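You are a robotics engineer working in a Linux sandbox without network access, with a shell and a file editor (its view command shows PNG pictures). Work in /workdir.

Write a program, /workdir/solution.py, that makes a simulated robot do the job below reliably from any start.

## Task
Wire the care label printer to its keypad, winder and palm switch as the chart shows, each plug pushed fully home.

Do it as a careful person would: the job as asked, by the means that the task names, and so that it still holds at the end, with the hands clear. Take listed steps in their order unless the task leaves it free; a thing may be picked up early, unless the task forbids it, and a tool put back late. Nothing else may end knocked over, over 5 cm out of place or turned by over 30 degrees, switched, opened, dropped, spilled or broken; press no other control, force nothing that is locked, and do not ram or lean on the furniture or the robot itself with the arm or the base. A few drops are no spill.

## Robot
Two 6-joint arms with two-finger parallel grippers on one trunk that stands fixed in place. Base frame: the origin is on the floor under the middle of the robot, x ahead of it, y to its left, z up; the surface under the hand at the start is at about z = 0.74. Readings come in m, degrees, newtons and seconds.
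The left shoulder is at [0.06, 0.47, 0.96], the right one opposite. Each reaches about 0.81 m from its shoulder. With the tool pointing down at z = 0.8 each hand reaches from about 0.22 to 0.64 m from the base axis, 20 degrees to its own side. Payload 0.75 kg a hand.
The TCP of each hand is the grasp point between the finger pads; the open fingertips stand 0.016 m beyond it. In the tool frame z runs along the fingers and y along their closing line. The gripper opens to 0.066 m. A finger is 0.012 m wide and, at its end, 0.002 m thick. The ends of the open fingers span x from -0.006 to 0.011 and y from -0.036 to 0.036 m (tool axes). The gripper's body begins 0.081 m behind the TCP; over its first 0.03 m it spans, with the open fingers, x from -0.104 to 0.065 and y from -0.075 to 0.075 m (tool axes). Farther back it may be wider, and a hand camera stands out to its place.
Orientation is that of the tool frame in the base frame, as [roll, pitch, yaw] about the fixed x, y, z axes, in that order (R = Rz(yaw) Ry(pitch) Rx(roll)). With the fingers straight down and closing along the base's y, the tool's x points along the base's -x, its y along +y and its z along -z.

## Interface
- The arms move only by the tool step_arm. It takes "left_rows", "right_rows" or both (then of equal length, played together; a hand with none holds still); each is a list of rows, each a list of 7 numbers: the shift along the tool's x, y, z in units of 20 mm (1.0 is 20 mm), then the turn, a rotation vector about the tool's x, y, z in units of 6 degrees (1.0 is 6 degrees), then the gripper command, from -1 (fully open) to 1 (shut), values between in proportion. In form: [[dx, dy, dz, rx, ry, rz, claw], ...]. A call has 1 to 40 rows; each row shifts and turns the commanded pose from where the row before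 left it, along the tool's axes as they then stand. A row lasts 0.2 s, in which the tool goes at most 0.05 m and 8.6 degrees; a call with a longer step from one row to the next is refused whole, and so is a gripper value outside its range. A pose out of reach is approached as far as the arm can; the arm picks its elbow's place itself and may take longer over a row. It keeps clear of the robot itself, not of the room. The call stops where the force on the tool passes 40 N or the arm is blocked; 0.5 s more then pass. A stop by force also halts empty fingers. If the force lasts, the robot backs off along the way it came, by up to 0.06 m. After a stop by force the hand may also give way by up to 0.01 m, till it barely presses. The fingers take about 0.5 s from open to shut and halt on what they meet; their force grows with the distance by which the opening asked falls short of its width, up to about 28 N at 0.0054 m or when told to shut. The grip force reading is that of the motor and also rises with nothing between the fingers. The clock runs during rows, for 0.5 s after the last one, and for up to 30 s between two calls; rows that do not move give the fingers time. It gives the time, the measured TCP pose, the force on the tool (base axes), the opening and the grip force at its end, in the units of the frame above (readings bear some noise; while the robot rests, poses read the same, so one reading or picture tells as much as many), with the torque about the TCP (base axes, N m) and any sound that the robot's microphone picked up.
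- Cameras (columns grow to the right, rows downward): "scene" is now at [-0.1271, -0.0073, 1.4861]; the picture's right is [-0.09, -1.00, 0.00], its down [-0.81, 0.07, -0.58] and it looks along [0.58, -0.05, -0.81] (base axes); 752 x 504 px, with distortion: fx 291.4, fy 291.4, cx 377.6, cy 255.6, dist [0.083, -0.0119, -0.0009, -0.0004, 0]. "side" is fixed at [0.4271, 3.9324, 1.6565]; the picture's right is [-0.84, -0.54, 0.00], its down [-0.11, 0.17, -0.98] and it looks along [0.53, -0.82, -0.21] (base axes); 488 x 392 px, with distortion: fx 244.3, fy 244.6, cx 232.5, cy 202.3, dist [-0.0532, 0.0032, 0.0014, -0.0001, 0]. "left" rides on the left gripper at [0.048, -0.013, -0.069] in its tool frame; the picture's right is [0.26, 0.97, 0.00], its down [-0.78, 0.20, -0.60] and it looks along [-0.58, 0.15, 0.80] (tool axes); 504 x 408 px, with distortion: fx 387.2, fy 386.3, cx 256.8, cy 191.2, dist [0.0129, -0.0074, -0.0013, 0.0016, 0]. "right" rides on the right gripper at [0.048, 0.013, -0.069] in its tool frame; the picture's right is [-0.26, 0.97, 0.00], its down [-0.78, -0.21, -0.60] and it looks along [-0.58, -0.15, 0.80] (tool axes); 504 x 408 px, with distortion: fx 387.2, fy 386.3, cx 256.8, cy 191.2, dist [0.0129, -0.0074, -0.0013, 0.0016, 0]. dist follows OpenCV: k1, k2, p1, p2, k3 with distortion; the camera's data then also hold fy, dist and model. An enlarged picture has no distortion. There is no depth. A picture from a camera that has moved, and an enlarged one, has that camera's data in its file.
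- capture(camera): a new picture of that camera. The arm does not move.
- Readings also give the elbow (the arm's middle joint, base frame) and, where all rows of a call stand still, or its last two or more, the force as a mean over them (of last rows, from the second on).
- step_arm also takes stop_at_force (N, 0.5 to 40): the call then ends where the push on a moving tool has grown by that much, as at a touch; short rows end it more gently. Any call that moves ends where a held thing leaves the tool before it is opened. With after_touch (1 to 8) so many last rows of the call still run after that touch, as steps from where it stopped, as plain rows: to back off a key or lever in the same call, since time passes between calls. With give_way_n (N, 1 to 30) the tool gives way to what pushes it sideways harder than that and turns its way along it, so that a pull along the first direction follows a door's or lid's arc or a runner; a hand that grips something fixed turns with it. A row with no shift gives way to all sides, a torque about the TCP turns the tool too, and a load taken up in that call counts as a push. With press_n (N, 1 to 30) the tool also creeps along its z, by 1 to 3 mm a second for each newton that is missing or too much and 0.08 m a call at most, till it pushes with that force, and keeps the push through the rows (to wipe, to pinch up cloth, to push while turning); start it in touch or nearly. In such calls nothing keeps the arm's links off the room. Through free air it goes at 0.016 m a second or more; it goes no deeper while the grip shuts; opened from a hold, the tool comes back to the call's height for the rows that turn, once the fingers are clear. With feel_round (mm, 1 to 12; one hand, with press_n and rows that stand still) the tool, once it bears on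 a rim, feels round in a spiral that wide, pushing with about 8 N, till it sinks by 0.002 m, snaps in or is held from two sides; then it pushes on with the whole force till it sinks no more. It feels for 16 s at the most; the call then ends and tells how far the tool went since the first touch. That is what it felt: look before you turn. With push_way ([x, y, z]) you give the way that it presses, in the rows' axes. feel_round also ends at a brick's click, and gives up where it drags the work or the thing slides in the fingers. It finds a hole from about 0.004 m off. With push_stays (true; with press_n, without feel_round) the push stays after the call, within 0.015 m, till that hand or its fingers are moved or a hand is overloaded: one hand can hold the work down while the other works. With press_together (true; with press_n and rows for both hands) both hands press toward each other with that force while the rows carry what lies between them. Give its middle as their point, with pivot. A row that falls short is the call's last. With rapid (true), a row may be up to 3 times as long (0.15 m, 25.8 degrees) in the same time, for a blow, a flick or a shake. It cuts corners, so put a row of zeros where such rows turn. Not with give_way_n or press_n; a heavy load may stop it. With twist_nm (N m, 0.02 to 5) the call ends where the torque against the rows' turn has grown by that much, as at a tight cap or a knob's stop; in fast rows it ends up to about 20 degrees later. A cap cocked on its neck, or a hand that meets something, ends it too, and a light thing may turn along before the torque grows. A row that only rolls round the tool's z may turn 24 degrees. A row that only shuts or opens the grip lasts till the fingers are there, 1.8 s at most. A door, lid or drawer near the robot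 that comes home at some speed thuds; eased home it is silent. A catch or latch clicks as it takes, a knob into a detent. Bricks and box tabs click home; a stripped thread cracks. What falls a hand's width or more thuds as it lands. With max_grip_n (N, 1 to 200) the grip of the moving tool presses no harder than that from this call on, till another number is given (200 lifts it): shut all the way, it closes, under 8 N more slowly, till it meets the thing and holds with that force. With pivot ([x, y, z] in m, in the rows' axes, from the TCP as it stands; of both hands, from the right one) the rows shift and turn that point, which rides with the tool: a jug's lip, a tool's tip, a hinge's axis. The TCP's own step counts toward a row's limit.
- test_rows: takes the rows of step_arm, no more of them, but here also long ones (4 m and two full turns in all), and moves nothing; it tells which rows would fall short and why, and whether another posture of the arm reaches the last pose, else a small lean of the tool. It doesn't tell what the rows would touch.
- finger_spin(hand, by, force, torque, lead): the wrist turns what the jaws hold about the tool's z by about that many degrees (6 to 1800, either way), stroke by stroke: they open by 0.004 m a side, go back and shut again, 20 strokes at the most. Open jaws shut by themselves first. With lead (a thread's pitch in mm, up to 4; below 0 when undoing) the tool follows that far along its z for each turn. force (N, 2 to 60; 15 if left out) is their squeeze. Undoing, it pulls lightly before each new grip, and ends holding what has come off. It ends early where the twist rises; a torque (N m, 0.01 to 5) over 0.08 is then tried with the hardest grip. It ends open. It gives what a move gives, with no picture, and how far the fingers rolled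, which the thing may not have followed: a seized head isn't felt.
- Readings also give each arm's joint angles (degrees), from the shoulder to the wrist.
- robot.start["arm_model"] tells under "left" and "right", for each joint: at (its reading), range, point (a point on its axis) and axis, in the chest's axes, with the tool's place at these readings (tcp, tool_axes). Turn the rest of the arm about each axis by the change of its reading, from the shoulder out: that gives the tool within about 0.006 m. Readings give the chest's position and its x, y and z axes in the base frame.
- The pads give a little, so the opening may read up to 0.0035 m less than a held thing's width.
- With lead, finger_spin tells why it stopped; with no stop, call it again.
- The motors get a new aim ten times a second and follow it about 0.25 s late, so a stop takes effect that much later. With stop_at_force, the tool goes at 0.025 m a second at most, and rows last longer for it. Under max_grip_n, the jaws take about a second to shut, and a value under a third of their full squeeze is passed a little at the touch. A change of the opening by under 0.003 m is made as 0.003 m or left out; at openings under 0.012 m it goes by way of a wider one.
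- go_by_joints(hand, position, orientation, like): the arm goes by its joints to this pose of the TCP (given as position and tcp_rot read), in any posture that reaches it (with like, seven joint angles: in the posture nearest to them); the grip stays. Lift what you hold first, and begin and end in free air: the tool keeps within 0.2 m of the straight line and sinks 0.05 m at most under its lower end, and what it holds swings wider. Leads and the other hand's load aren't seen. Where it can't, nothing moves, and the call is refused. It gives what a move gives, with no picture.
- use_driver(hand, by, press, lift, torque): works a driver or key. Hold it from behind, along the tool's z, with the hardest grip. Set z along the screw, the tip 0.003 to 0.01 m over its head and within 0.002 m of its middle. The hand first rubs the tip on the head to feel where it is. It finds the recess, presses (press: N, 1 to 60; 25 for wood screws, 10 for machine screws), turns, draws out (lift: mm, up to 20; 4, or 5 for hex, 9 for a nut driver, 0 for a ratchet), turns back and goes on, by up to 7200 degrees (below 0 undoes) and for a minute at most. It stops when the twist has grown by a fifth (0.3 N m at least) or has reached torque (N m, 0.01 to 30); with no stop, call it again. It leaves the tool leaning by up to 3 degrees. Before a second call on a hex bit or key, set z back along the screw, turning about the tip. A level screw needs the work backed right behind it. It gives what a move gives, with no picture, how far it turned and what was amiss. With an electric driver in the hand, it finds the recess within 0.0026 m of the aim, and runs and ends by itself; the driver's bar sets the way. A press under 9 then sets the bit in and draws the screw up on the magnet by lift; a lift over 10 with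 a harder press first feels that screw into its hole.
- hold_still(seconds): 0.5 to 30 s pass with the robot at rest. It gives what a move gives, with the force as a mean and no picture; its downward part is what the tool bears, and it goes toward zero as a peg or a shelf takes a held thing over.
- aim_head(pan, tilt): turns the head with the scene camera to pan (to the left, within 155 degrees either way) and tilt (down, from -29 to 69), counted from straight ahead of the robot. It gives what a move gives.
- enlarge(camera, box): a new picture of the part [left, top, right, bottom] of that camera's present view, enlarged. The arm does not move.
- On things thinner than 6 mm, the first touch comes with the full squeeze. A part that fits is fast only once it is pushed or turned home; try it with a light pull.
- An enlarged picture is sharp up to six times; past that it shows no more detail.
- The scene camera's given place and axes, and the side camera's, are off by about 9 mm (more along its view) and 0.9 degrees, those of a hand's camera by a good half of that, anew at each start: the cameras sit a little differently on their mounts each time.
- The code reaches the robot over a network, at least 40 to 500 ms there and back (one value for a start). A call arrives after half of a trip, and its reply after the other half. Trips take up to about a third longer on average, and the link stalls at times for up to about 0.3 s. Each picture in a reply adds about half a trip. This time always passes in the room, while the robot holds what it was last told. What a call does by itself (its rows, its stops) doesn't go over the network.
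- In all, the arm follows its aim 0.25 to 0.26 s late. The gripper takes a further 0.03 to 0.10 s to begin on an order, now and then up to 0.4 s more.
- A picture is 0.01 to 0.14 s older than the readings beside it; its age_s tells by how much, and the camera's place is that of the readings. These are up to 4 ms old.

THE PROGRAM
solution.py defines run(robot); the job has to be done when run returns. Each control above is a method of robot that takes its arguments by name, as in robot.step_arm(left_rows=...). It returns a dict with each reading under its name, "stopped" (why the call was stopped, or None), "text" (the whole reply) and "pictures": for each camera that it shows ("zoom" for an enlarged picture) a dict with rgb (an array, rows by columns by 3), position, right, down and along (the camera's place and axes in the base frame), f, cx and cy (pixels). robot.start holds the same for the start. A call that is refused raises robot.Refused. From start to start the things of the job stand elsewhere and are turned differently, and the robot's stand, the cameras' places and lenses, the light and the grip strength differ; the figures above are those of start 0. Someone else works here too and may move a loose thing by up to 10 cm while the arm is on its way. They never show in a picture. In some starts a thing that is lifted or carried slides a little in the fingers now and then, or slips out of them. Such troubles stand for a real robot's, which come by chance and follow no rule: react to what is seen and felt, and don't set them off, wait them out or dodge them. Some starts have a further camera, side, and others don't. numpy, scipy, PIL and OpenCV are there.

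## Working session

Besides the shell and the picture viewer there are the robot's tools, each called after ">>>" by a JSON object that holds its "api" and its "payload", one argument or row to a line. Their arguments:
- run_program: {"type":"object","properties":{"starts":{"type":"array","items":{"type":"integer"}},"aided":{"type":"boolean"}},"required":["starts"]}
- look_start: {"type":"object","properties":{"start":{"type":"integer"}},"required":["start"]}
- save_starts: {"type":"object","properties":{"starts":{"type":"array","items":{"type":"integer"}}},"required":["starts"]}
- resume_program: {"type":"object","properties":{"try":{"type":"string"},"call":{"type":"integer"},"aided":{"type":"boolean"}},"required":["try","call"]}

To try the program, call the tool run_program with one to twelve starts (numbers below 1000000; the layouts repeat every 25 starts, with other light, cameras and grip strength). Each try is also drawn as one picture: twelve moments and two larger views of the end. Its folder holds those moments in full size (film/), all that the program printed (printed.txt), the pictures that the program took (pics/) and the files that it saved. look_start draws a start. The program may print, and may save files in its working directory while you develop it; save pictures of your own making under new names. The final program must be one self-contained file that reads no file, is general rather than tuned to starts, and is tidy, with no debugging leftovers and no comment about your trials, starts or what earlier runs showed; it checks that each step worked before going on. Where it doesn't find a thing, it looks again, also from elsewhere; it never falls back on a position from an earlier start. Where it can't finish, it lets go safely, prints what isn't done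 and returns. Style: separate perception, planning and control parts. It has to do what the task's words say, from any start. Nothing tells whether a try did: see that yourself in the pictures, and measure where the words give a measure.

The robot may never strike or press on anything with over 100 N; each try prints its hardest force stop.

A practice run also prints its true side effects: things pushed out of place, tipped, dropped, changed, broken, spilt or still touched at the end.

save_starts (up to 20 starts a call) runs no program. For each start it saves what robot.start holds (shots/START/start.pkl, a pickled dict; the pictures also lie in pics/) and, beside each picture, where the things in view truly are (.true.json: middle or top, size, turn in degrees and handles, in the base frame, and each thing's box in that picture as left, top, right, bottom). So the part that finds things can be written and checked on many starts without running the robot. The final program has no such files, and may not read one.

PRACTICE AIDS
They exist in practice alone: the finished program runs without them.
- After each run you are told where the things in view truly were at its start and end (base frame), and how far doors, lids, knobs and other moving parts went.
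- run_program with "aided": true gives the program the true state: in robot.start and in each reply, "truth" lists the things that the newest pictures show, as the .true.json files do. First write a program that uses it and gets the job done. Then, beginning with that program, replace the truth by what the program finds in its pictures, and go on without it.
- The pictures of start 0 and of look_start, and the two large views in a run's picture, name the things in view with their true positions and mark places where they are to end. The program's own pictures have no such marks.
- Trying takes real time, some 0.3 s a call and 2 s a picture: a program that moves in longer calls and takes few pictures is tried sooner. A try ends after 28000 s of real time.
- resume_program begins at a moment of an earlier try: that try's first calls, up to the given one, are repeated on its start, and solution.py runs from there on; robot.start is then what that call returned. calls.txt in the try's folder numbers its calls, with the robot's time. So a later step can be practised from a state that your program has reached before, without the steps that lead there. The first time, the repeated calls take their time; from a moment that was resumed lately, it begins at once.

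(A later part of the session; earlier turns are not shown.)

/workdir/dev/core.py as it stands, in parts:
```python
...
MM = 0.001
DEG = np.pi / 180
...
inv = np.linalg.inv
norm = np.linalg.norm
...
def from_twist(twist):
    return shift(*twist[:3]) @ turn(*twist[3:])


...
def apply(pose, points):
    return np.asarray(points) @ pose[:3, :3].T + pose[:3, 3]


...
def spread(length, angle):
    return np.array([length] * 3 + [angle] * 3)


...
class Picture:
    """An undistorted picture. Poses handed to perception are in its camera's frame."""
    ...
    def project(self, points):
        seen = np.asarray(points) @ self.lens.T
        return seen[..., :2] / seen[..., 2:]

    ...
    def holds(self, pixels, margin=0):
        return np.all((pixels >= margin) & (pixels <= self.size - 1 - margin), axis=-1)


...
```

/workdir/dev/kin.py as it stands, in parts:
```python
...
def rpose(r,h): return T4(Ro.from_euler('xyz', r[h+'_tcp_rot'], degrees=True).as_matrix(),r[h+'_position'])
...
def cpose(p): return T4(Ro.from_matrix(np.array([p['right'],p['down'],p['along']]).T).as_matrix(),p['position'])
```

>>> {"api": "run_program", "payload": {
  "starts": [2,3,4]
}}

```text
start 2: the program ran to its end; ended at 132 s after 156 calls; force stops 0; side effects: none; picture: runs/006_start2/film.png
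truly, at the start (base frame, m): black lead middle [0.337, 0.033, 0.743]; black plug middle [0.39, 0.151, 0.747], turned -70.0 degrees; black plug middle [0.453, -0.023, 0.747], turned -70.0 degrees; blue lead middle [0.302, -0.283, 0.743]; blue plug middle [0.402, -0.215, 0.747], turned -98.0 degrees; blue plug middle [0.385, -0.375, 0.747], turned -99.0 degrees; red lead middle [0.298, -0.317, 0.743]; red plug middle [0.409, -0.151, 0.747], turned -78.0 degrees; palm switch middle [0.423, -0.477, 0.77], turned -84.0 degrees; label winder middle [0.583, -0.357, 0.807], turned -94.0 degrees; care label printer middle [0.559, -0.151, 0.82], turned -90.0 degrees; label keypad middle [0.587, 0.09, 0.782], turned -84.0 degrees
truly, at the end (base frame, m): black lead middle [0.337, 0.033, 0.743]; black plug middle [0.39, 0.151, 0.747], turned -70.0 degrees; black plug middle [0.453, -0.023, 0.747], turned -70.0 degrees; blue lead middle [0.302, -0.283, 0.743]; blue plug middle [0.402, -0.215, 0.747], turned -98.0 degrees; blue plug middle [0.385, -0.375, 0.747], turned -99.0 degrees; red lead middle [0.298, -0.317, 0.743]; red plug middle [0.409, -0.151, 0.747], turned -78.0 degrees; care label printer middle [0.559, -0.151, 0.82], turned -90.0 degrees; label winder middle [0.583, -0.357, 0.807], turned -94.0 degrees; label keypad middle [0.587, 0.09, 0.782], turned -84.0 degrees; palm switch middle [0.423, -0.477, 0.77], turned -84.0 degrees; wiring chart middle [0.773, -0.17, 0.935], turned -93.0 degrees
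17 1.64 2.21 0.   0.1  0.   0.83 0.14 0.54]
J 2 cmd [1.5  1.55 1.6  1.65 1.7  1.75 1.8  1.85 1.9  1.95 2.   2.05 2.1  2.15 2.2  2.25 2.3  2.35 2.4  2.45 2.5  2.55 2.6  2.65 2.7 ]
 q    [0.74 0.91 0.95 1.17 1.19 1.22 1.22 1.24 1.3  1.32 1.33 1.27 1.29 1.54 1.48 1.5  1.63 1.67 1.85 2.   2.04 2.03 2.13 2.13 2.1 ]
 others sd [0.01 0.11 0.4  0.12 0.19 0.13]
 step mm [0.65 0.2  1.16 0.1  0.17 1.52 0.1  0.1  0.1  0.14 0.24 0.1  1.1  0.24 0.1  0.36 0.14 0.97 0.71 2.05 0.51 0.1  0.   0.28]
J 4 cmd [1.5 1.6 1.7 1.8 1.9 2.  2.1 2.2 2.3 2.4 2.5 2.6 2.7 2.8 2.9 3.  3.1 3.2 3.3 3.4 3.5 3.6 3.7 3.8 3.9]
 q    [1.25 1.25 1.33 1.39 2.2  2.24 2.15 2.27 2.27 2.34 2.33 2.34 2.34 2.29 3.29 3.34 3.3  3.33 3.34 3.34 3.36 3.36 3.35 3.82 3.84]
 others sd [0.04 0.04 0.18 0.1  0.79 0.15]
 step mm [0.49 0.47 0.35 1.75 0.24 0.17 0.22 0.   0.45 0.1  0.1  0.   0.33 3.11 0.24 0.24 0.22 0.1  0.17 0.1  0.   0.1  1.26 0.14]
[0.3, -0.35, 0.85] [ 34.94  -8.54 147.93 -26.08  26.4   56.92] delta [ 0.24  0.39 -0.39 -0.11  0.18  0.47] first [ 0.2   0.39 -0.46  0.09  0.24  0.31] sd [0.12 0.12 0.13 0.29 0.2  0.34]
[0.45, -0.38, 0.82] [ 15.63  15.32 123.51 -13.91  22.48  27.58] delta [ 0.11  0.64 -0.43  0.1   0.18  0.09] first [ 0.15  0.67 -0.5  -0.05  0.35  0.29] sd [0.1  0.05 0.06 0.3  0.16 0.37]
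[0.42, -0.15, 0.84] [ 47.64  26.76  98.54 -21.68  43.04  62.02] delta [ 0.16  0.77 -0.42  0.15  0.21  0.2 ] first [ 0.16  0.82 -0.5   0.15  0.29  0.18] sd [0.06 0.08 0.17 0.17 0.25 0.21]
[0.42, -0.03, 0.84] [ 56.45  43.23  68.29 -19.45  58.65  65.16] delta [ 0.12  0.89 -0.47  0.25  0.32  0.12] first [ 0.    0.86 -0.48  0.25  0.28  0.06] sd [0.1  0.13 0.21 0.09 0.23 0.09]
right hand would fall short: row 1 (row 1: the arm is stretched; short by 0.141 m and 0.0 degrees; no clear posture reaches the last pose from here)
time: 132.3
left_position: [0.3482, 0.2003, 0.9807]
left_tcp_rot: [-179.5, 19.7, -179.9]
left_ft_force: [0.6, 0.3, -0.6]
left_wrist_torque: [-0.01, -0.02, 0.0]
left_finger_gap: 0.066
left_grasp_force: 0.0
left_joint angles: [50.5, 0.3, 0.0, 107.3, -17.1, 60.3, 57.4]
left_elbow: [0.0991, 0.4231, 1.2599]
right_position: [0.4176, -0.1519, 0.845]
right_tcp_rot: [-178.6, 18.9, -179.7]
right_ft_force: [7.6, 8.2, -3.2]
right_wrist_torque: [-0.19, 0.04, -0.01]
right_finger_gap: 0.066
right_grasp_force: 0.1
right_joint angles: [47.7, 26.5, 0.0, 97.6, -20.8, 45.8, 60.9]
right_elbow: [0.186, -0.332, 1.2021]
chest position: [-0.0001, -0.0001, 0.96]
chest axes: [[1.0, 0.0, 0.0], [0.0, 1.0, 0.0], [0.0, 0.

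start 3: the program ran to its end; ended at 190 s after 156 calls; force stops 0; side effects: none; picture: runs/006_start3/film.png
truly, at the start (base frame, m): black lead middle [0.271, -0.007, 0.743]; black plug middle [0.341, 0.101, 0.747], turned -79.0 degrees; black plug middle [0.377, -0.08, 0.747], turned -79.0 degrees; blue lead middle [0.348, -0.291, 0.743]; blue plug middle [0.438, -0.208, 0.747], turned -88.0 degrees; blue plug middle [0.443, -0.368, 0.747], turned -88.0 degrees; red lead middle [0.312, -0.29, 0.743]; red plug middle [0.443, -0.146, 0.747], turned -92.0 degrees; label winder middle [0.587, -0.369, 0.807], turned -82.0 degrees; palm switch middle [0.409, -0.47, 0.77], turned -92.0 degrees; label keypad middle [0.551, 0.078, 0.782], turned -83.0 degrees; care label printer middle [0.586, -0.149, 0.82], turned -83.0 degrees
truly, at the end (base frame, m): black lead middle [0.271, -0.007, 0.743]; black plug middle [0.341, 0.101, 0.747], turned -79.0 degrees; black plug middle [0.377, -0.08, 0.747], turned -79.0 degrees; blue lead middle [0.348, -0.291, 0.743]; blue plug middle [0.438, -0.208, 0.747], turned -88.0 degrees; blue plug middle [0.443, -0.368, 0.747], turned -88.0 degrees; red lead middle [0.312, -0.29, 0.743]; red plug middle [0.443, -0.146, 0.747], turned -92.0 degrees; care label printer middle [0.586, -0.149, 0.82], turned -83.0 degrees; label keypad middle [0.551, 0.078, 0.782], turned -83.0 degrees; label winder middle [0.587, -0.369, 0.807], turned -82.0 degrees; palm switch middle [0.409, -0.47, 0.77], turned -92.0 degrees; wiring chart middle [0.784, -0.119, 0.935], turned -89.0 degrees
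3  1.25 0.22 2.59 0.75 0.42 0.17 0.3  0.22]
J 2 cmd [1.5  1.55 1.6  1.65 1.7  1.75 1.8  1.85 1.9  1.95 2.   2.05 2.1  2.15 2.2  2.25 2.3  2.35 2.4  2.45 2.5  2.55 2.6  2.65 2.7 ]
 q    [0.57 0.65 0.82 0.88 0.98 1.02 1.02 1.06 1.13 1.14 1.34 1.53 1.59 1.66 1.7  1.72 1.73 1.94 1.98 2.04 2.1  2.13 2.17 2.34 2.33]
 others sd [0.06 0.17 0.53 0.12 0.22 0.2 ]
 step mm [0.3  1.63 0.24 0.47 0.14 0.36 0.14 0.33 0.14 1.66 1.12 0.17 0.37 0.14 0.1  0.22 1.22 0.14 0.17 0.58 0.2  0.14 0.73 0.2 ]
J 4 cmd [1.5 1.6 1.7 1.8 1.9 2.  2.1 2.2 2.3 2.4 2.5 2.6 2.7 2.8 2.9 3.  3.1 3.2 3.3 3.4 3.5 3.6 3.7 3.8 3.9]
 q    [1.44 1.49 1.52 1.55 1.57 1.52 1.54 2.23 2.28 2.31 2.32 2.15 2.14 2.55 2.58 2.52 2.52 3.17 3.17 3.2  3.18 3.15 3.72 3.63 3.63]
 others sd [0.02 0.07 0.07 0.1  0.73 0.2 ]
 step mm [1.3  0.22 0.17 0.14 0.14 0.24 2.6  0.3  0.17 0.1  0.17 0.1  1.33 0.22 0.24 0.   1.75 0.17 0.14 0.14 0.17 2.16 0.17 0.  ]
[0.3, -0.35, 0.85] [ 34.94  -8.56 147.95 -26.07  26.4   56.92] delta [ 0.24  0.33 -0.39 -0.11  0.38  0.5 ] first [ 0.19  0.2  -0.35  0.28  0.45  0.13] sd [0.23 0.19 0.11 0.51 0.24 0.65]
[0.45, -0.38, 0.82] [ 15.62  15.31 123.54 -13.91  22.48  27.57] delta [ 0.19  0.66 -0.4   0.09  0.18  0.24] first [ 0.12  0.7  -0.36  0.21  0.09  0.2 ] sd [0.13 0.12 0.08 0.26 0.19 0.29]
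[0.42, -0.15, 0.84] [ 47.64  26.74  98.55 -21.68  43.05  62.03] delta [ 0.14  0.76 -0.4   0.25  0.23  0.14] first [ 0.14  0.8  -0.4   0.21  0.25  0.31] sd [0.12 0.08 0.21 0.21 0.25 0.25]
[0.42, -0.03, 0.84] [ 56.45  43.22  68.29 -19.45  58.65  65.17] delta [ 0.02  1.06 -0.75  0.29  0.38 -0.03] first [-0.01  1.16 -0.91  0.24  0.39  0.14] sd [0.09 0.27 0.36 0.13 0.19 0.22]
right hand would fall short: row 1 (row 1: the arm is stretched; short by 0.141 m and 0.0 degrees; no clear posture reaches the last pose from here)
time: 190.2
left_position: [0.3498, 0.2012, 0.9799]
left_tcp_rot: [-179.6, 19.9, -179.8]
left_ft_force: [0.4, -0.1, -0.3]
left_wrist_torque: [-0.03, 0.01, 0.02]
left_finger_gap: 0.0659
left_grasp_force: 0.0
left_joint angles: [50.3, 0.5, 0.0, 107.3, -17.3, 60.1, 57.5]
left_elbow: [0.1, 0.4219, 1.259]
right_position: [0.4172, -0.1527, 0.8448]
right_tcp_rot: [-178.4, 18.6, -179.6]
right_ft_force: [6.9, 7.9, -3.5]
right_wrist_torque: [-0.22, 0.08, -0.05]
right_finger_gap: 0.0659
right_grasp_force: 0.1
right_joint angles: [47.7, 26.6, 0.0, 97.4, -20.4, 46.3, 60.4]
right_elbow: [0.186, -0.3309, 1.202]
chest position: [0.0001, 0.0002, 0.9602]
chest axes: [[1.0, 0.0, 0.0], [0.0, 1.0, 0.0], [0.0, 0.

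start 4: the program ran to its end; ended at 159 s after 156 calls; force stops 0; side effects: none; picture: runs/006_start4/film.png
truly, at the start (base frame, m): black lead middle [0.243, -0.046, 0.743]; black plug middle [0.325, 0.053, 0.747], turned -86.0 degrees; black plug middle [0.339, -0.132, 0.747], turned -86.0 degrees; blue lead middle [0.335, -0.261, 0.743]; blue plug middle [0.436, -0.231, 0.747], turned -124.0 degrees; blue plug middle [0.398, -0.376, 0.747], turned -118.0 degrees; red lead middle [0.328, -0.312, 0.743]; red plug middle [0.425, -0.144, 0.747], turned -78.0 degrees; label keypad middle [0.566, 0.074, 0.782], turned -76.0 degrees; care label printer middle [0.56, -0.15, 0.82], turned -90.0 degrees; palm switch middle [0.463, -0.467, 0.77], turned -80.0 degrees; label winder middle [0.592, -0.358, 0.807], turned -85.0 degrees
truly, at the end (base frame, m): black lead middle [0.243, -0.046, 0.743]; black plug middle [0.325, 0.053, 0.747], turned -86.0 degrees; black plug middle [0.339, -0.132, 0.747], turned -86.0 degrees; blue lead middle [0.335, -0.261, 0.743]; blue plug middle [0.436, -0.231, 0.747], turned -124.0 degrees; blue plug middle [0.398, -0.376, 0.747], turned -118.0 degrees; red lead middle [0.328, -0.312, 0.743]; red plug middle [0.425, -0.144, 0.747], turned -78.0 degrees; care label printer middle [0.56, -0.15, 0.82], turned -90.0 degrees; label keypad middle [0.566, 0.074, 0.782], turned -76.0 degrees; label winder middle [0.592, -0.358, 0.807], turned -85.0 degrees; palm switch middle [0.463, -0.467, 0.77], turned -80.0 degrees; wiring chart middle [0.766, -0.225, 0.935], turned -90.0 degrees
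.83 0.14 1.4  0.22 0.24 1.88 0.33 0.1  0.41]
J 2 cmd [1.5  1.55 1.6  1.65 1.7  1.75 1.8  1.85 1.9  1.95 2.   2.05 2.1  2.15 2.2  2.25 2.3  2.35 2.4  2.45 2.5  2.55 2.6  2.65 2.7 ]
 q    [0.69 0.73 1.   1.04 1.17 1.25 1.2  1.3  1.32 1.31 1.35 1.4  1.5  1.63 1.69 1.73 2.01 2.01 2.03 2.05 2.08 2.12 2.15 2.28 2.27]
 others sd [0.05 0.17 0.47 0.13 0.15 0.25]
 step mm [0.49 1.12 0.14 1.28 0.14 0.32 0.49 0.14 0.1  0.14 0.44 0.36 0.71 0.65 0.22 1.27 0.1  0.14 0.1  0.14 0.14 0.51 0.3  0.1 ]
J 4 cmd [1.5 1.6 1.7 1.8 1.9 2.  2.1 2.2 2.3 2.4 2.5 2.6 2.7 2.8 2.9 3.  3.1 3.2 3.3 3.4 3.5 3.6 3.7 3.8 3.9]
 q    [1.57 1.83 1.73 1.76 1.74 1.77 1.79 1.8  2.23 2.25 2.29 2.3  2.65 2.7  2.72 2.72 3.01 3.04 3.05 3.04 3.24 3.22 3.58 3.59 3.57]
 others sd [0.02 0.05 0.08 0.17 0.65 0.18]
 step mm [0.99 0.37 0.17 0.14 0.22 0.1  0.1  1.73 0.14 0.24 0.1  1.41 0.24 0.14 0.   1.04 0.14 0.1  0.1  1.08 0.14 1.52 0.14 0.28]
[0.3, -0.35, 0.85] [ 34.94  -8.55 147.94 -26.08  26.39  56.92] delta [ 0.23  0.49 -0.5  -0.05  0.32  0.44] first [ 0.19  0.56 -0.54  0.07  0.26  0.48] sd [0.11 0.15 0.1  0.24 0.12 0.28]
[0.45, -0.38, 0.82] [ 15.63  15.32 123.52 -13.92  22.48  27.58] delta [ 0.15  0.63 -0.47  0.04  0.33  0.26] first [ 0.19  0.66 -0.56  0.15  0.44  0.28] sd [0.08 0.12 0.14 0.32 0.17 0.33]
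[0.42, -0.15, 0.84] [ 47.64  26.75  98.54 -21.68  43.04  62.03] delta [ 0.15  0.72 -0.41  0.2   0.27  0.23] first [ 0.12  0.79 -0.5   0.22  0.38  0.3 ] sd [0.08 0.1  0.2  0.23 0.15 0.24]
[0.42, -0.03, 0.84] [ 56.45  43.24  68.27 -19.46  58.65  65.16] delta [ 0.15  0.92 -0.49  0.19  0.28  0.21] first [-0.03  0.91 -0.43  0.26  0.16  0.15] sd [0.15 0.1  0.17 0.09 0.18 0.16]
right hand would fall short: row 1 (row 1: the arm is stretched; short by 0.14 m and 0.0 degrees; no clear posture reaches the last pose from here)
time: 159.3
left_position: [0.3504, 0.2002, 0.9826]
left_tcp_rot: [-179.4, 19.9, -179.7]
left_ft_force: [-0.2, 0.8, -0.1]
left_wrist_torque: [0.01, -0.01, 0.02]
left_finger_gap: 0.066
left_grasp_force: 0.1
left_joint angles: [50.3, 0.4, 0.0, 106.8, -17.1, 60.5, 57.4]
left_elbow: [0.1, 0.4218, 1.26]
right_position: [0.4171, -0.1518, 0.8448]
right_tcp_rot: [-178.4, 18.7, -179.5]
right_ft_force: [6.6, 8.1, -2.9]
right_wrist_torque: [-0.21, 0.06, -0.02]
right_finger_gap: 0.066
right_grasp_force: 0.1
right_joint angles: [47.8, 26.6, 0.0, 97.3, -20.6, 46.3, 60.6]
right_elbow: [0.1862, -0.331, 1.201]
chest position: [0.0001, -0.0001, 0.96]
chest axes: [[1.0, 0.0, 0.0], [0.0, 1.0, 0.0], [0.0, 0.0, 1
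```

```bash
cd /workdir; for d in $(ls -d runs/* | tail -3); do echo $d; grep -E "delta" $d/printed.txt; done; cat $(ls -d runs/* | tail -3|head -1)/printed.txt | grep -v delta
```

```text
runs/006_start2
[0.3, -0.35, 0.85] [ 34.94  -8.54 147.93 -26.08  26.4   56.92] delta [ 0.24  0.39 -0.39 -0.11  0.18  0.47] first [ 0.2   0.39 -0.46  0.09  0.24  0.31] sd [0.12 0.12 0.13 0.29 0.2  0.34]
[0.45, -0.38, 0.82] [ 15.63  15.32 123.51 -13.91  22.48  27.58] delta [ 0.11  0.64 -0.43  0.1   0.18  0.09] first [ 0.15  0.67 -0.5  -0.05  0.35  0.29] sd [0.1  0.05 0.06 0.3  0.16 0.37]
[0.42, -0.15, 0.84] [ 47.64  26.76  98.54 -21.68  43.04  62.02] delta [ 0.16  0.77 -0.42  0.15  0.21  0.2 ] first [ 0.16  0.82 -0.5   0.15  0.29  0.18] sd [0.06 0.08 0.17 0.17 0.25 0.21]
[0.42, -0.03, 0.84] [ 56.45  43.23  68.29 -19.45  58.65  65.16] delta [ 0.12  0.89 -0.47  0.25  0.32  0.12] first [ 0.    0.86 -0.48  0.25  0.28  0.06] sd [0.1  0.13 0.21 0.09 0.23 0.09]
runs/006_start3
[0.3, -0.35, 0.85] [ 34.94  -8.56 147.95 -26.07  26.4   56.92] delta [ 0.24  0.33 -0.39 -0.11  0.38  0.5 ] first [ 0.19  0.2  -0.35  0.28  0.45  0.13] sd [0.23 0.19 0.11 0.51 0.24 0.65]
[0.45, -0.38, 0.82] [ 15.62  15.31 123.54 -13.91  22.48  27.57] delta [ 0.19  0.66 -0.4   0.09  0.18  0.24] first [ 0.12  0.7  -0.36  0.21  0.09  0.2 ] sd [0.13 0.12 0.08 0.26 0.19 0.29]
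[0.42, -0.15, 0.84] [ 47.64  26.74  98.55 -21.68  43.05  62.03] delta [ 0.14  0.76 -0.4   0.25  0.23  0.14] first [ 0.14  0.8  -0.4   0.21  0.25  0.31] sd [0.12 0.08 0.21 0.21 0.25 0.25]
[0.42, -0.03, 0.84] [ 56.45  43.22  68.29 -19.45  58.65  65.17] delta [ 0.02  1.06 -0.75  0.29  0.38 -0.03] first [-0.01  1.16 -0.91  0.24  0.39  0.14] sd [0.09 0.27 0.36 0.13 0.19 0.22]
runs/006_start4
[0.3, -0.35, 0.85] [ 34.94  -8.55 147.94 -26.08  26.39  56.92] delta [ 0.23  0.49 -0.5  -0.05  0.32  0.44] first [ 0.19  0.56 -0.54  0.07  0.26  0.48] sd [0.11 0.15 0.1  0.24 0.12 0.28]
[0.45, -0.38, 0.82] [ 15.63  15.32 123.52 -13.92  22.48  27.58] delta [ 0.15  0.63 -0.47  0.04  0.33  0.26] first [ 0.19  0.66 -0.56  0.15  0.44  0.28] sd [0.08 0.12 0.14 0.32 0.17 0.33]
[0.42, -0.15, 0.84] [ 47.64  26.75  98.54 -21.68  43.04  62.03] delta [ 0.15  0.72 -0.41  0.2   0.27  0.23] first [ 0.12  0.79 -0.5   0.22  0.38  0.3 ] sd [0.08 0.1  0.2  0.23 0.15 0.24]
[0.42, -0.03, 0.84] [ 56.45  43.24  68.27 -19.46  58.65  65.16] delta [ 0.15  0.92 -0.49  0.19  0.28  0.21] first [-0.03  0.91 -0.43  0.26  0.16  0.15] sd [0.15 0.1  0.17 0.09 0.18 0.16]
left t 2.2 cmd [0.35 0.2  0.98] err [-1.1 -1.2 -2.8] [-0.1  0.9  0.3] [6.4, -8.3, 0.3] 0.066 None
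right t 5.8 cmd [ 0.42 -0.15  0.84] err [-0.8 -3.7  0. ] [-0.7  0.4 -0.3] [-5.2, -6.3, 2.2] 0.066 None
J 0 cmd [1.   1.04 1.08 1.12 1.16 1.2  1.24 1.28 1.32 1.36 1.4  1.44 1.48 1.52 1.56 1.6  1.64 1.68 1.72 1.76 1.8  1.84 1.88 1.92 1.96]
 q    [1.   0.98 1.01 1.03 1.03 1.   1.02 1.04 1.05 1.1  1.12 1.29 1.35 1.36 1.37 1.37 1.64 1.65 1.66 1.67 1.72 1.74 1.8  1.8  1.9 ]
 others sd [0.32 0.05 0.12 0.13 0.15 0.21]
 step mm [0.24 0.14 0.22 0.17 0.73 0.22 0.2  0.33 0.2  0.22 1.92 0.78 0.1  0.1  0.   1.77 0.1  0.37 0.1  0.46 0.92 0.66 0.17 0.85]
J 1 cmd [2.   2.05 2.1  2.15 2.2  2.25 2.3  2.35 2.4  2.45 2.5  2.55 2.6  2.65 2.7  2.75 2.8  2.85 2.9  2.95 3.   3.05 3.1  3.15 3.2 ]
 q    [1.88 2.11 2.17 2.18 2.19 2.21 2.26 2.24 2.27 2.28 2.28 2.47 2.48 2.5  2.51 2.62 2.61 2.73 2.89 2.89 2.9  2.9  3.04 3.06 3.06]
 others sd [0.02 0.33 0.05 0.07 0.16 0.17]
 step mm [1.54 0.92 0.17 0.1  0.14 0.3  0.52 0.42 0.14 0.14 1.22 0.1  0.2  0.37 0.73 0.17 1.64 2.21 0.   0.1  0.   0.83 0.14 0.54]
J 2 cmd [1.5  1.55 1.6  1.65 1.7  1.75 1.8  1.85 1.9  1.95 2.   2.05 2.1  2.15 2.2  2.25 2.3  2.35 2.4  2.45 2.5  2.55 2.6  2.65 2.7 ]
 q    [0.74 0.91 0.95 1.17 1.19 1.22 1.22 1.24 1.3  1.32 1.33 1.27 1.29 1.54 1.48 1.5  1.63 1.67 1.85 2.   2.04 2.03 2.13 2.13 2.1 ]
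 others sd [0.01 0.11 0.4  0.12 0.19 0.13]
 step mm [0.65 0.2  1.16 0.1  0.17 1.52 0.1  0.1  0.1  0.14 0.24 0.1  1.1  0.24 0.1  0.36 0.14 0.97 0.71 2.05 0.51 0.1  0.   0.28]
J 4 cmd [1.5 1.6 1.7 1.8 1.9 2.  2.1 2.2 2.3 2.4 2.5 2.6 2.7 2.8 2.9 3.  3.1 3.2 3.3 3.4 3.5 3.6 3.7 3.8 3.9]
 q    [1.25 1.25 1.33 1.39 2.2  2.24 2.15 2.27 2.27 2.34 2.33 2.34 2.34 2.29 3.29 3.34 3.3  3.33 3.34 3.34 3.36 3.36 3.35 3.82 3.84]
 others sd [0.04 0.04 0.18 0.1  0.79 0.15]
 step mm [0.49 0.47 0.35 1.75 0.24 0.17 0.22 0.   0.45 0.1  0.1  0.   0.33 3.11 0.24 0.24 0.22 0.1  0.17 0.1  0.   0.1  1.26 0.14]
right hand would fall short: row 1 (row 1: the arm is stretched; short by 0.141 m and 0.0 degrees; no clear posture reaches the last pose from here)
time: 132.3
left_position: [0.3482, 0.2003, 0.9807]
left_tcp_rot: [-179.5, 19.7, -179.9]
left_ft_force: [0.6, 0.3, -0.6]
left_wrist_torque: [-0.01, -0.02, 0.0]
left_finger_gap: 0.066
left_grasp_force: 0.0
left_joint angles: [50.5, 0.3, 0.0, 107.3, -17.1, 60.3, 57.4]
left_elbow: [0.0991, 0.4231, 1.2599]
right_position: [0.4176, -0.1519, 0.845]
right_tcp_rot: [-178.6, 18.9, -179.7]
right_ft_force: [7.6, 8.2, -3.2]
right_wrist_torque: [-0.19, 0.04, -0.01]
right_finger_gap: 0.066
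right_grasp_force: 0.1
right_joint angles: [47.7, 26.5, 0.0, 97.6, -20.8, 45.8, 60.9]
right_elbow: [0.186, -0.332, 1.2021]
chest position: [-0.0001, -0.0001, 0.96]
chest axes: [[1.0, 0.0, 0.0], [0.0, 1.0, 0.0], [0.0, 0.
```

```bash
cd /workdir
python3 - <<'E'
import pickle,cv2,numpy as np
log,pics,am,T=pickle.load(open('runs/005_start2/data.pkl','rb'))
fs=[p for p in pics if p['tag']=='fingers']
ims=[]
for p in fs:
    print(p['cam'],p['r'][p['cam']+'_finger_gap'],p['r'][p['cam']+'_grasp_force'])
    ims.append((255*(p['rgb'][::-1,::-1,::-1]/255.)**0.6).astype(np.uint8))
cv2.imwrite('v/a.png',np.vstack([np.hstack([ims[i] for i in (0,2,3,4)]),np.hstack([ims[6+i] for i in (0,2,3,4)])]))
E
```

```text
right 0.066 0.0
right 0.0501 0.0
right 0.033 0.1
right 0.0179 0.1
right 0.0 25.4
right 0.066 0.1
left 0.066 0.1
left 0.0501 0.0
left 0.033 0.1
left 0.0179 0.0
left 0.0 24.8
left 0.0659 0.1
```

View /workdir/v/a.png

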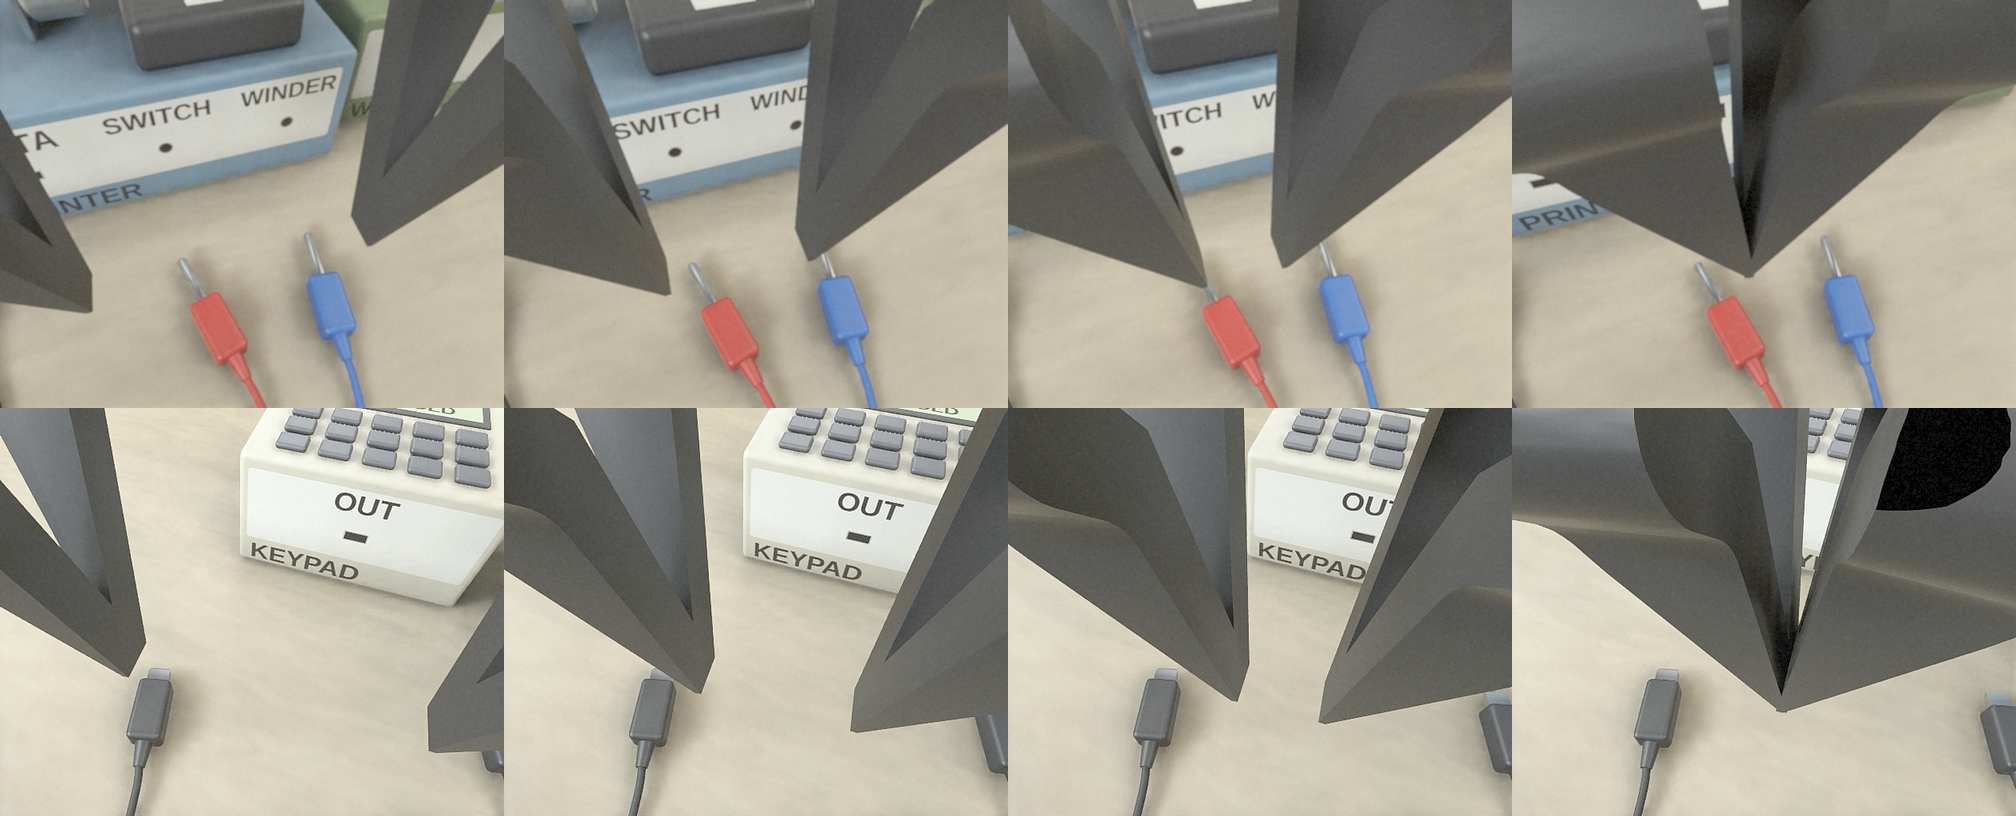

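```bash
cd /workdir; cat > dev/fingercal.py <<'E'
import sys,pickle; sys.path.insert(0,'dev')
from core import *
import kin
np.set_printoptions(precision=2, suppress=True, linewidth=220)
log,pics,am,T=pickle.load(open('runs/005_start2/data.pkl','rb'))
obs=[]
for p in pics:
    if p['tag']=='fingers' and p['r'][p['cam']+'_finger_gap']>0.03: obs.append((('r',p['cam']),Picture(p),p['r'][p['cam']+'_finger_gap'],inv(kin.rpose(p['r'],p['cam']))@kin.cpose(p)))
for s in range(15):
    st=pickle.load(open(f'shots/{s}/start.pkl','rb'))
    for h in ('left','right'):
        p=dict(st['pictures'][h]);K=np.array([[p['f'],0,p['cx']],[0,p['fy'],p['cy']],[0,0,1]]);K2=K.copy();K2[1,1]=p['f']
        p['rgb']=cv2.undistort(p['rgb'],K,p['dist'],None,K2)
        obs.append(((s,h),Picture(p),0.066,inv(kin.rpose(st,h))@kin.cpose(p)))
V=np.array([[-14,0,-25],[-6,0,16],[6,2,16],[14,18,-10]])*MM
def pts(V,gap,n=(14,5,14)):
    P=[];D=[]
    for sg in (1,-1):
        for k in range(3):
            a,b=(V[k]+[0,gap/2,0])*[1,sg,1],(V[k+1]+[0,gap/2,0])*[1,sg,1]
            for t in (np.arange(n[k])+.5)/n[k]: P.append(a+(b-a)*t);D.append((b-a)*sg)
    return np.array(P),np.array(D)
def nrm(P,C,X,D):
    u=P.project(apply(inv(C),X));d=P.project(apply(inv(C),X+D*1e-3))-u;d/=norm(d,axis=1)[:,None]
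    return u,np.c_[d[:,1],-d[:,0]]
def samp(im,u): return map_coordinates(im,[u[...,1],u[...,0]],order=1,mode='nearest')
L=[np.log(cv2.GaussianBlur(o[1].rgb.max(2),(0,0),1)+15) for o in obs]
keys=sorted({o[0] for o in obs},key=str);tw={k:np.zeros(6) for k in keys}
P,C=obs[0][1],obs[0][3];X,D=pts(V,0.066);u,n=nrm(P,C,X,D);SG=np.sign((samp(L[0],u+n*20)-samp(L[0],u-n*20)).mean());print('sign',SG)
for it,r in enumerate((0,14,8,0,8,5,3,3)):
    if r==0:
        g=np.array(list(itertools.product(np.arange(-12,13,1.5),repeat=3)))*MM
        sc={k:0 for k in keys}
        for o,l in zip(obs,L):
            X,D=pts(V,o[2]);u,n=nrm(o[1],o[3],X,D);n=n*SG
            U=o[1].project(apply(inv(o[3]),X[None]-g[:,None]));w=8 if it==0 else 4
            sc[o[0]]=sc[o[0]]+(np.clip(samp(l,U+n*w)-samp(l,U-n*w),-.5,.5)*o[1].holds(U)).mean(1)
        for k in keys: tw[k]=np.r_[g[sc[k].argmax()],0,0,0]
        continue
    M=[]
    for o,l in zip(obs,L):
        X,D=pts(V,o[2]);u,n=nrm(o[1],from_twist(tw[o[0]])@o[3],X,D);n=n*SG
        k=np.arange(-r-1,r+1.1,.5);pr=samp(np.exp(l),u[:,None]+n[:,None]*k[:,None]);gr=np.gradient(pr,axis=1);j=gr[:,2:-2].argmax(1)+2
        ok=(gr.max(1)>4)&o[1].holds(u,r+4)
        i=np.arange(len(j));a,b,c=gr[i,j-1],gr[i,j],gr[i,j+1]
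        M.append((u+n*(k[j]+.5*np.clip((a-c)/np.minimum(2*(a-2*b+c),-1e-6),-1,1))[:,None],n,ok))
    def unp(x): return V+x[:12].reshape(4,3),{k:x[12+6*i:18+6*i] for i,k in enumerate(keys)}
    def res(x):
        V2,t=unp(x);R=[];PP={g:pts(V2,g)[0] for g in {o[2] for o in obs}}
        for o,(u,n,ok) in zip(obs,M):
            e=(((o[1].project(apply(inv(from_twist(t[o[0]])@o[3]),PP[o[2]]))-u)*n).sum(1)*ok)/max(.4,r/6);R.append(e/(1+e*e/4)**.35)
        return np.r_[np.concatenate(R),x[:12]/np.array([.02,.02,1e-5,.02,.02,.002,.02,.02,.002,.02,.02,1e-5]),(x[12:].reshape(-1,6)/spread(.003,.4*DEG)).ravel()]
    s=least_squares(res,np.r_[np.zeros(12),np.concatenate([tw[k] for k in keys])],x_scale=1e-3,max_nfev=8)
    V,tw=unp(s.x);print(it,V.ravel()*1000,np.median(abs(s.fun[:66*len(obs)])))
A=np.array([tw[k] for k in keys])/spread(MM,DEG);print(A.mean(0),A.std(0),abs(A).max(0));print(tw[('r','left')]*1000,tw[(2,'left')]*1000,tw[('r','right')]*1000,tw[(2,'right')]*1000)
ims=[]
for o in [obs[i] for i in (0,2,4,6,9,12,15,20)]:
    im=o[1].rgb.astype(np.uint8).copy()
    for u in o[1].project(apply(inv(from_twist(tw[o[0]])@o[3]),pts(V,o[2])[0])): cv2.circle(im,tuple(int(round(a)) for a in u),1,(255,0,0),-1)
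    ims.append(im[::-1,::-1,::-1])
cv2.imwrite('v/a.png',cv2.resize(np.vstack([np.hstack(ims[:4]),np.hstack(ims[4:])]),None,fx=.8,fy=.8,interpolation=cv2.INTER_AREA))
E
time python3 dev/fingercal.py
```

```text
sign 1.0
1 [-16.01   3.32 -25.    -3.22   0.2   14.22   7.32   0.33  17.93  12.19  13.67 -10.  ] 0.12342861659786314
2 [-16.52   3.73 -25.    -2.43  -0.02  16.17   7.71   0.25  17.92  13.27  12.79 -10.  ] 0.12655105914124568
4 [-15.86   3.67 -25.    -1.67  -0.13  15.6    8.26   0.32  16.63  13.47  12.45 -10.  ] 0.1013341653026576
5 [-15.92   3.73 -25.    -1.78  -0.06  15.57   8.21   0.37  16.54  13.5   12.16 -10.  ] 0.13758779896423162
6 [-16.     3.77 -25.    -1.83  -0.02  15.65   8.15   0.43  16.64  13.55  11.92 -10.  ] 0.19496727189350166
7 [-16.03   3.79 -25.    -1.82  -0.02  15.62   8.17   0.42  16.61  13.54  11.98 -10.  ] 0.19348705470650526
[ 0.    0.78  0.01 -0.08  0.   -0.  ] [3.72 3.78 5.67 0.25 0.3  0.31] [11.08  9.06 14.01  0.51  0.67  0.76]
[-4.79  9.06  6.62 -1.63 -5.86  0.87] [-5.08  9.01  6.92 -6.67 -6.17 -3.29] [ 1.82 -3.28  4.84 -3.96  5.88 -0.33] [ 2.15 -3.23  4.73  2.52 -1.06  4.27]
real	0m29.683s
user	0m38.833s
sys	0m0.449s
```

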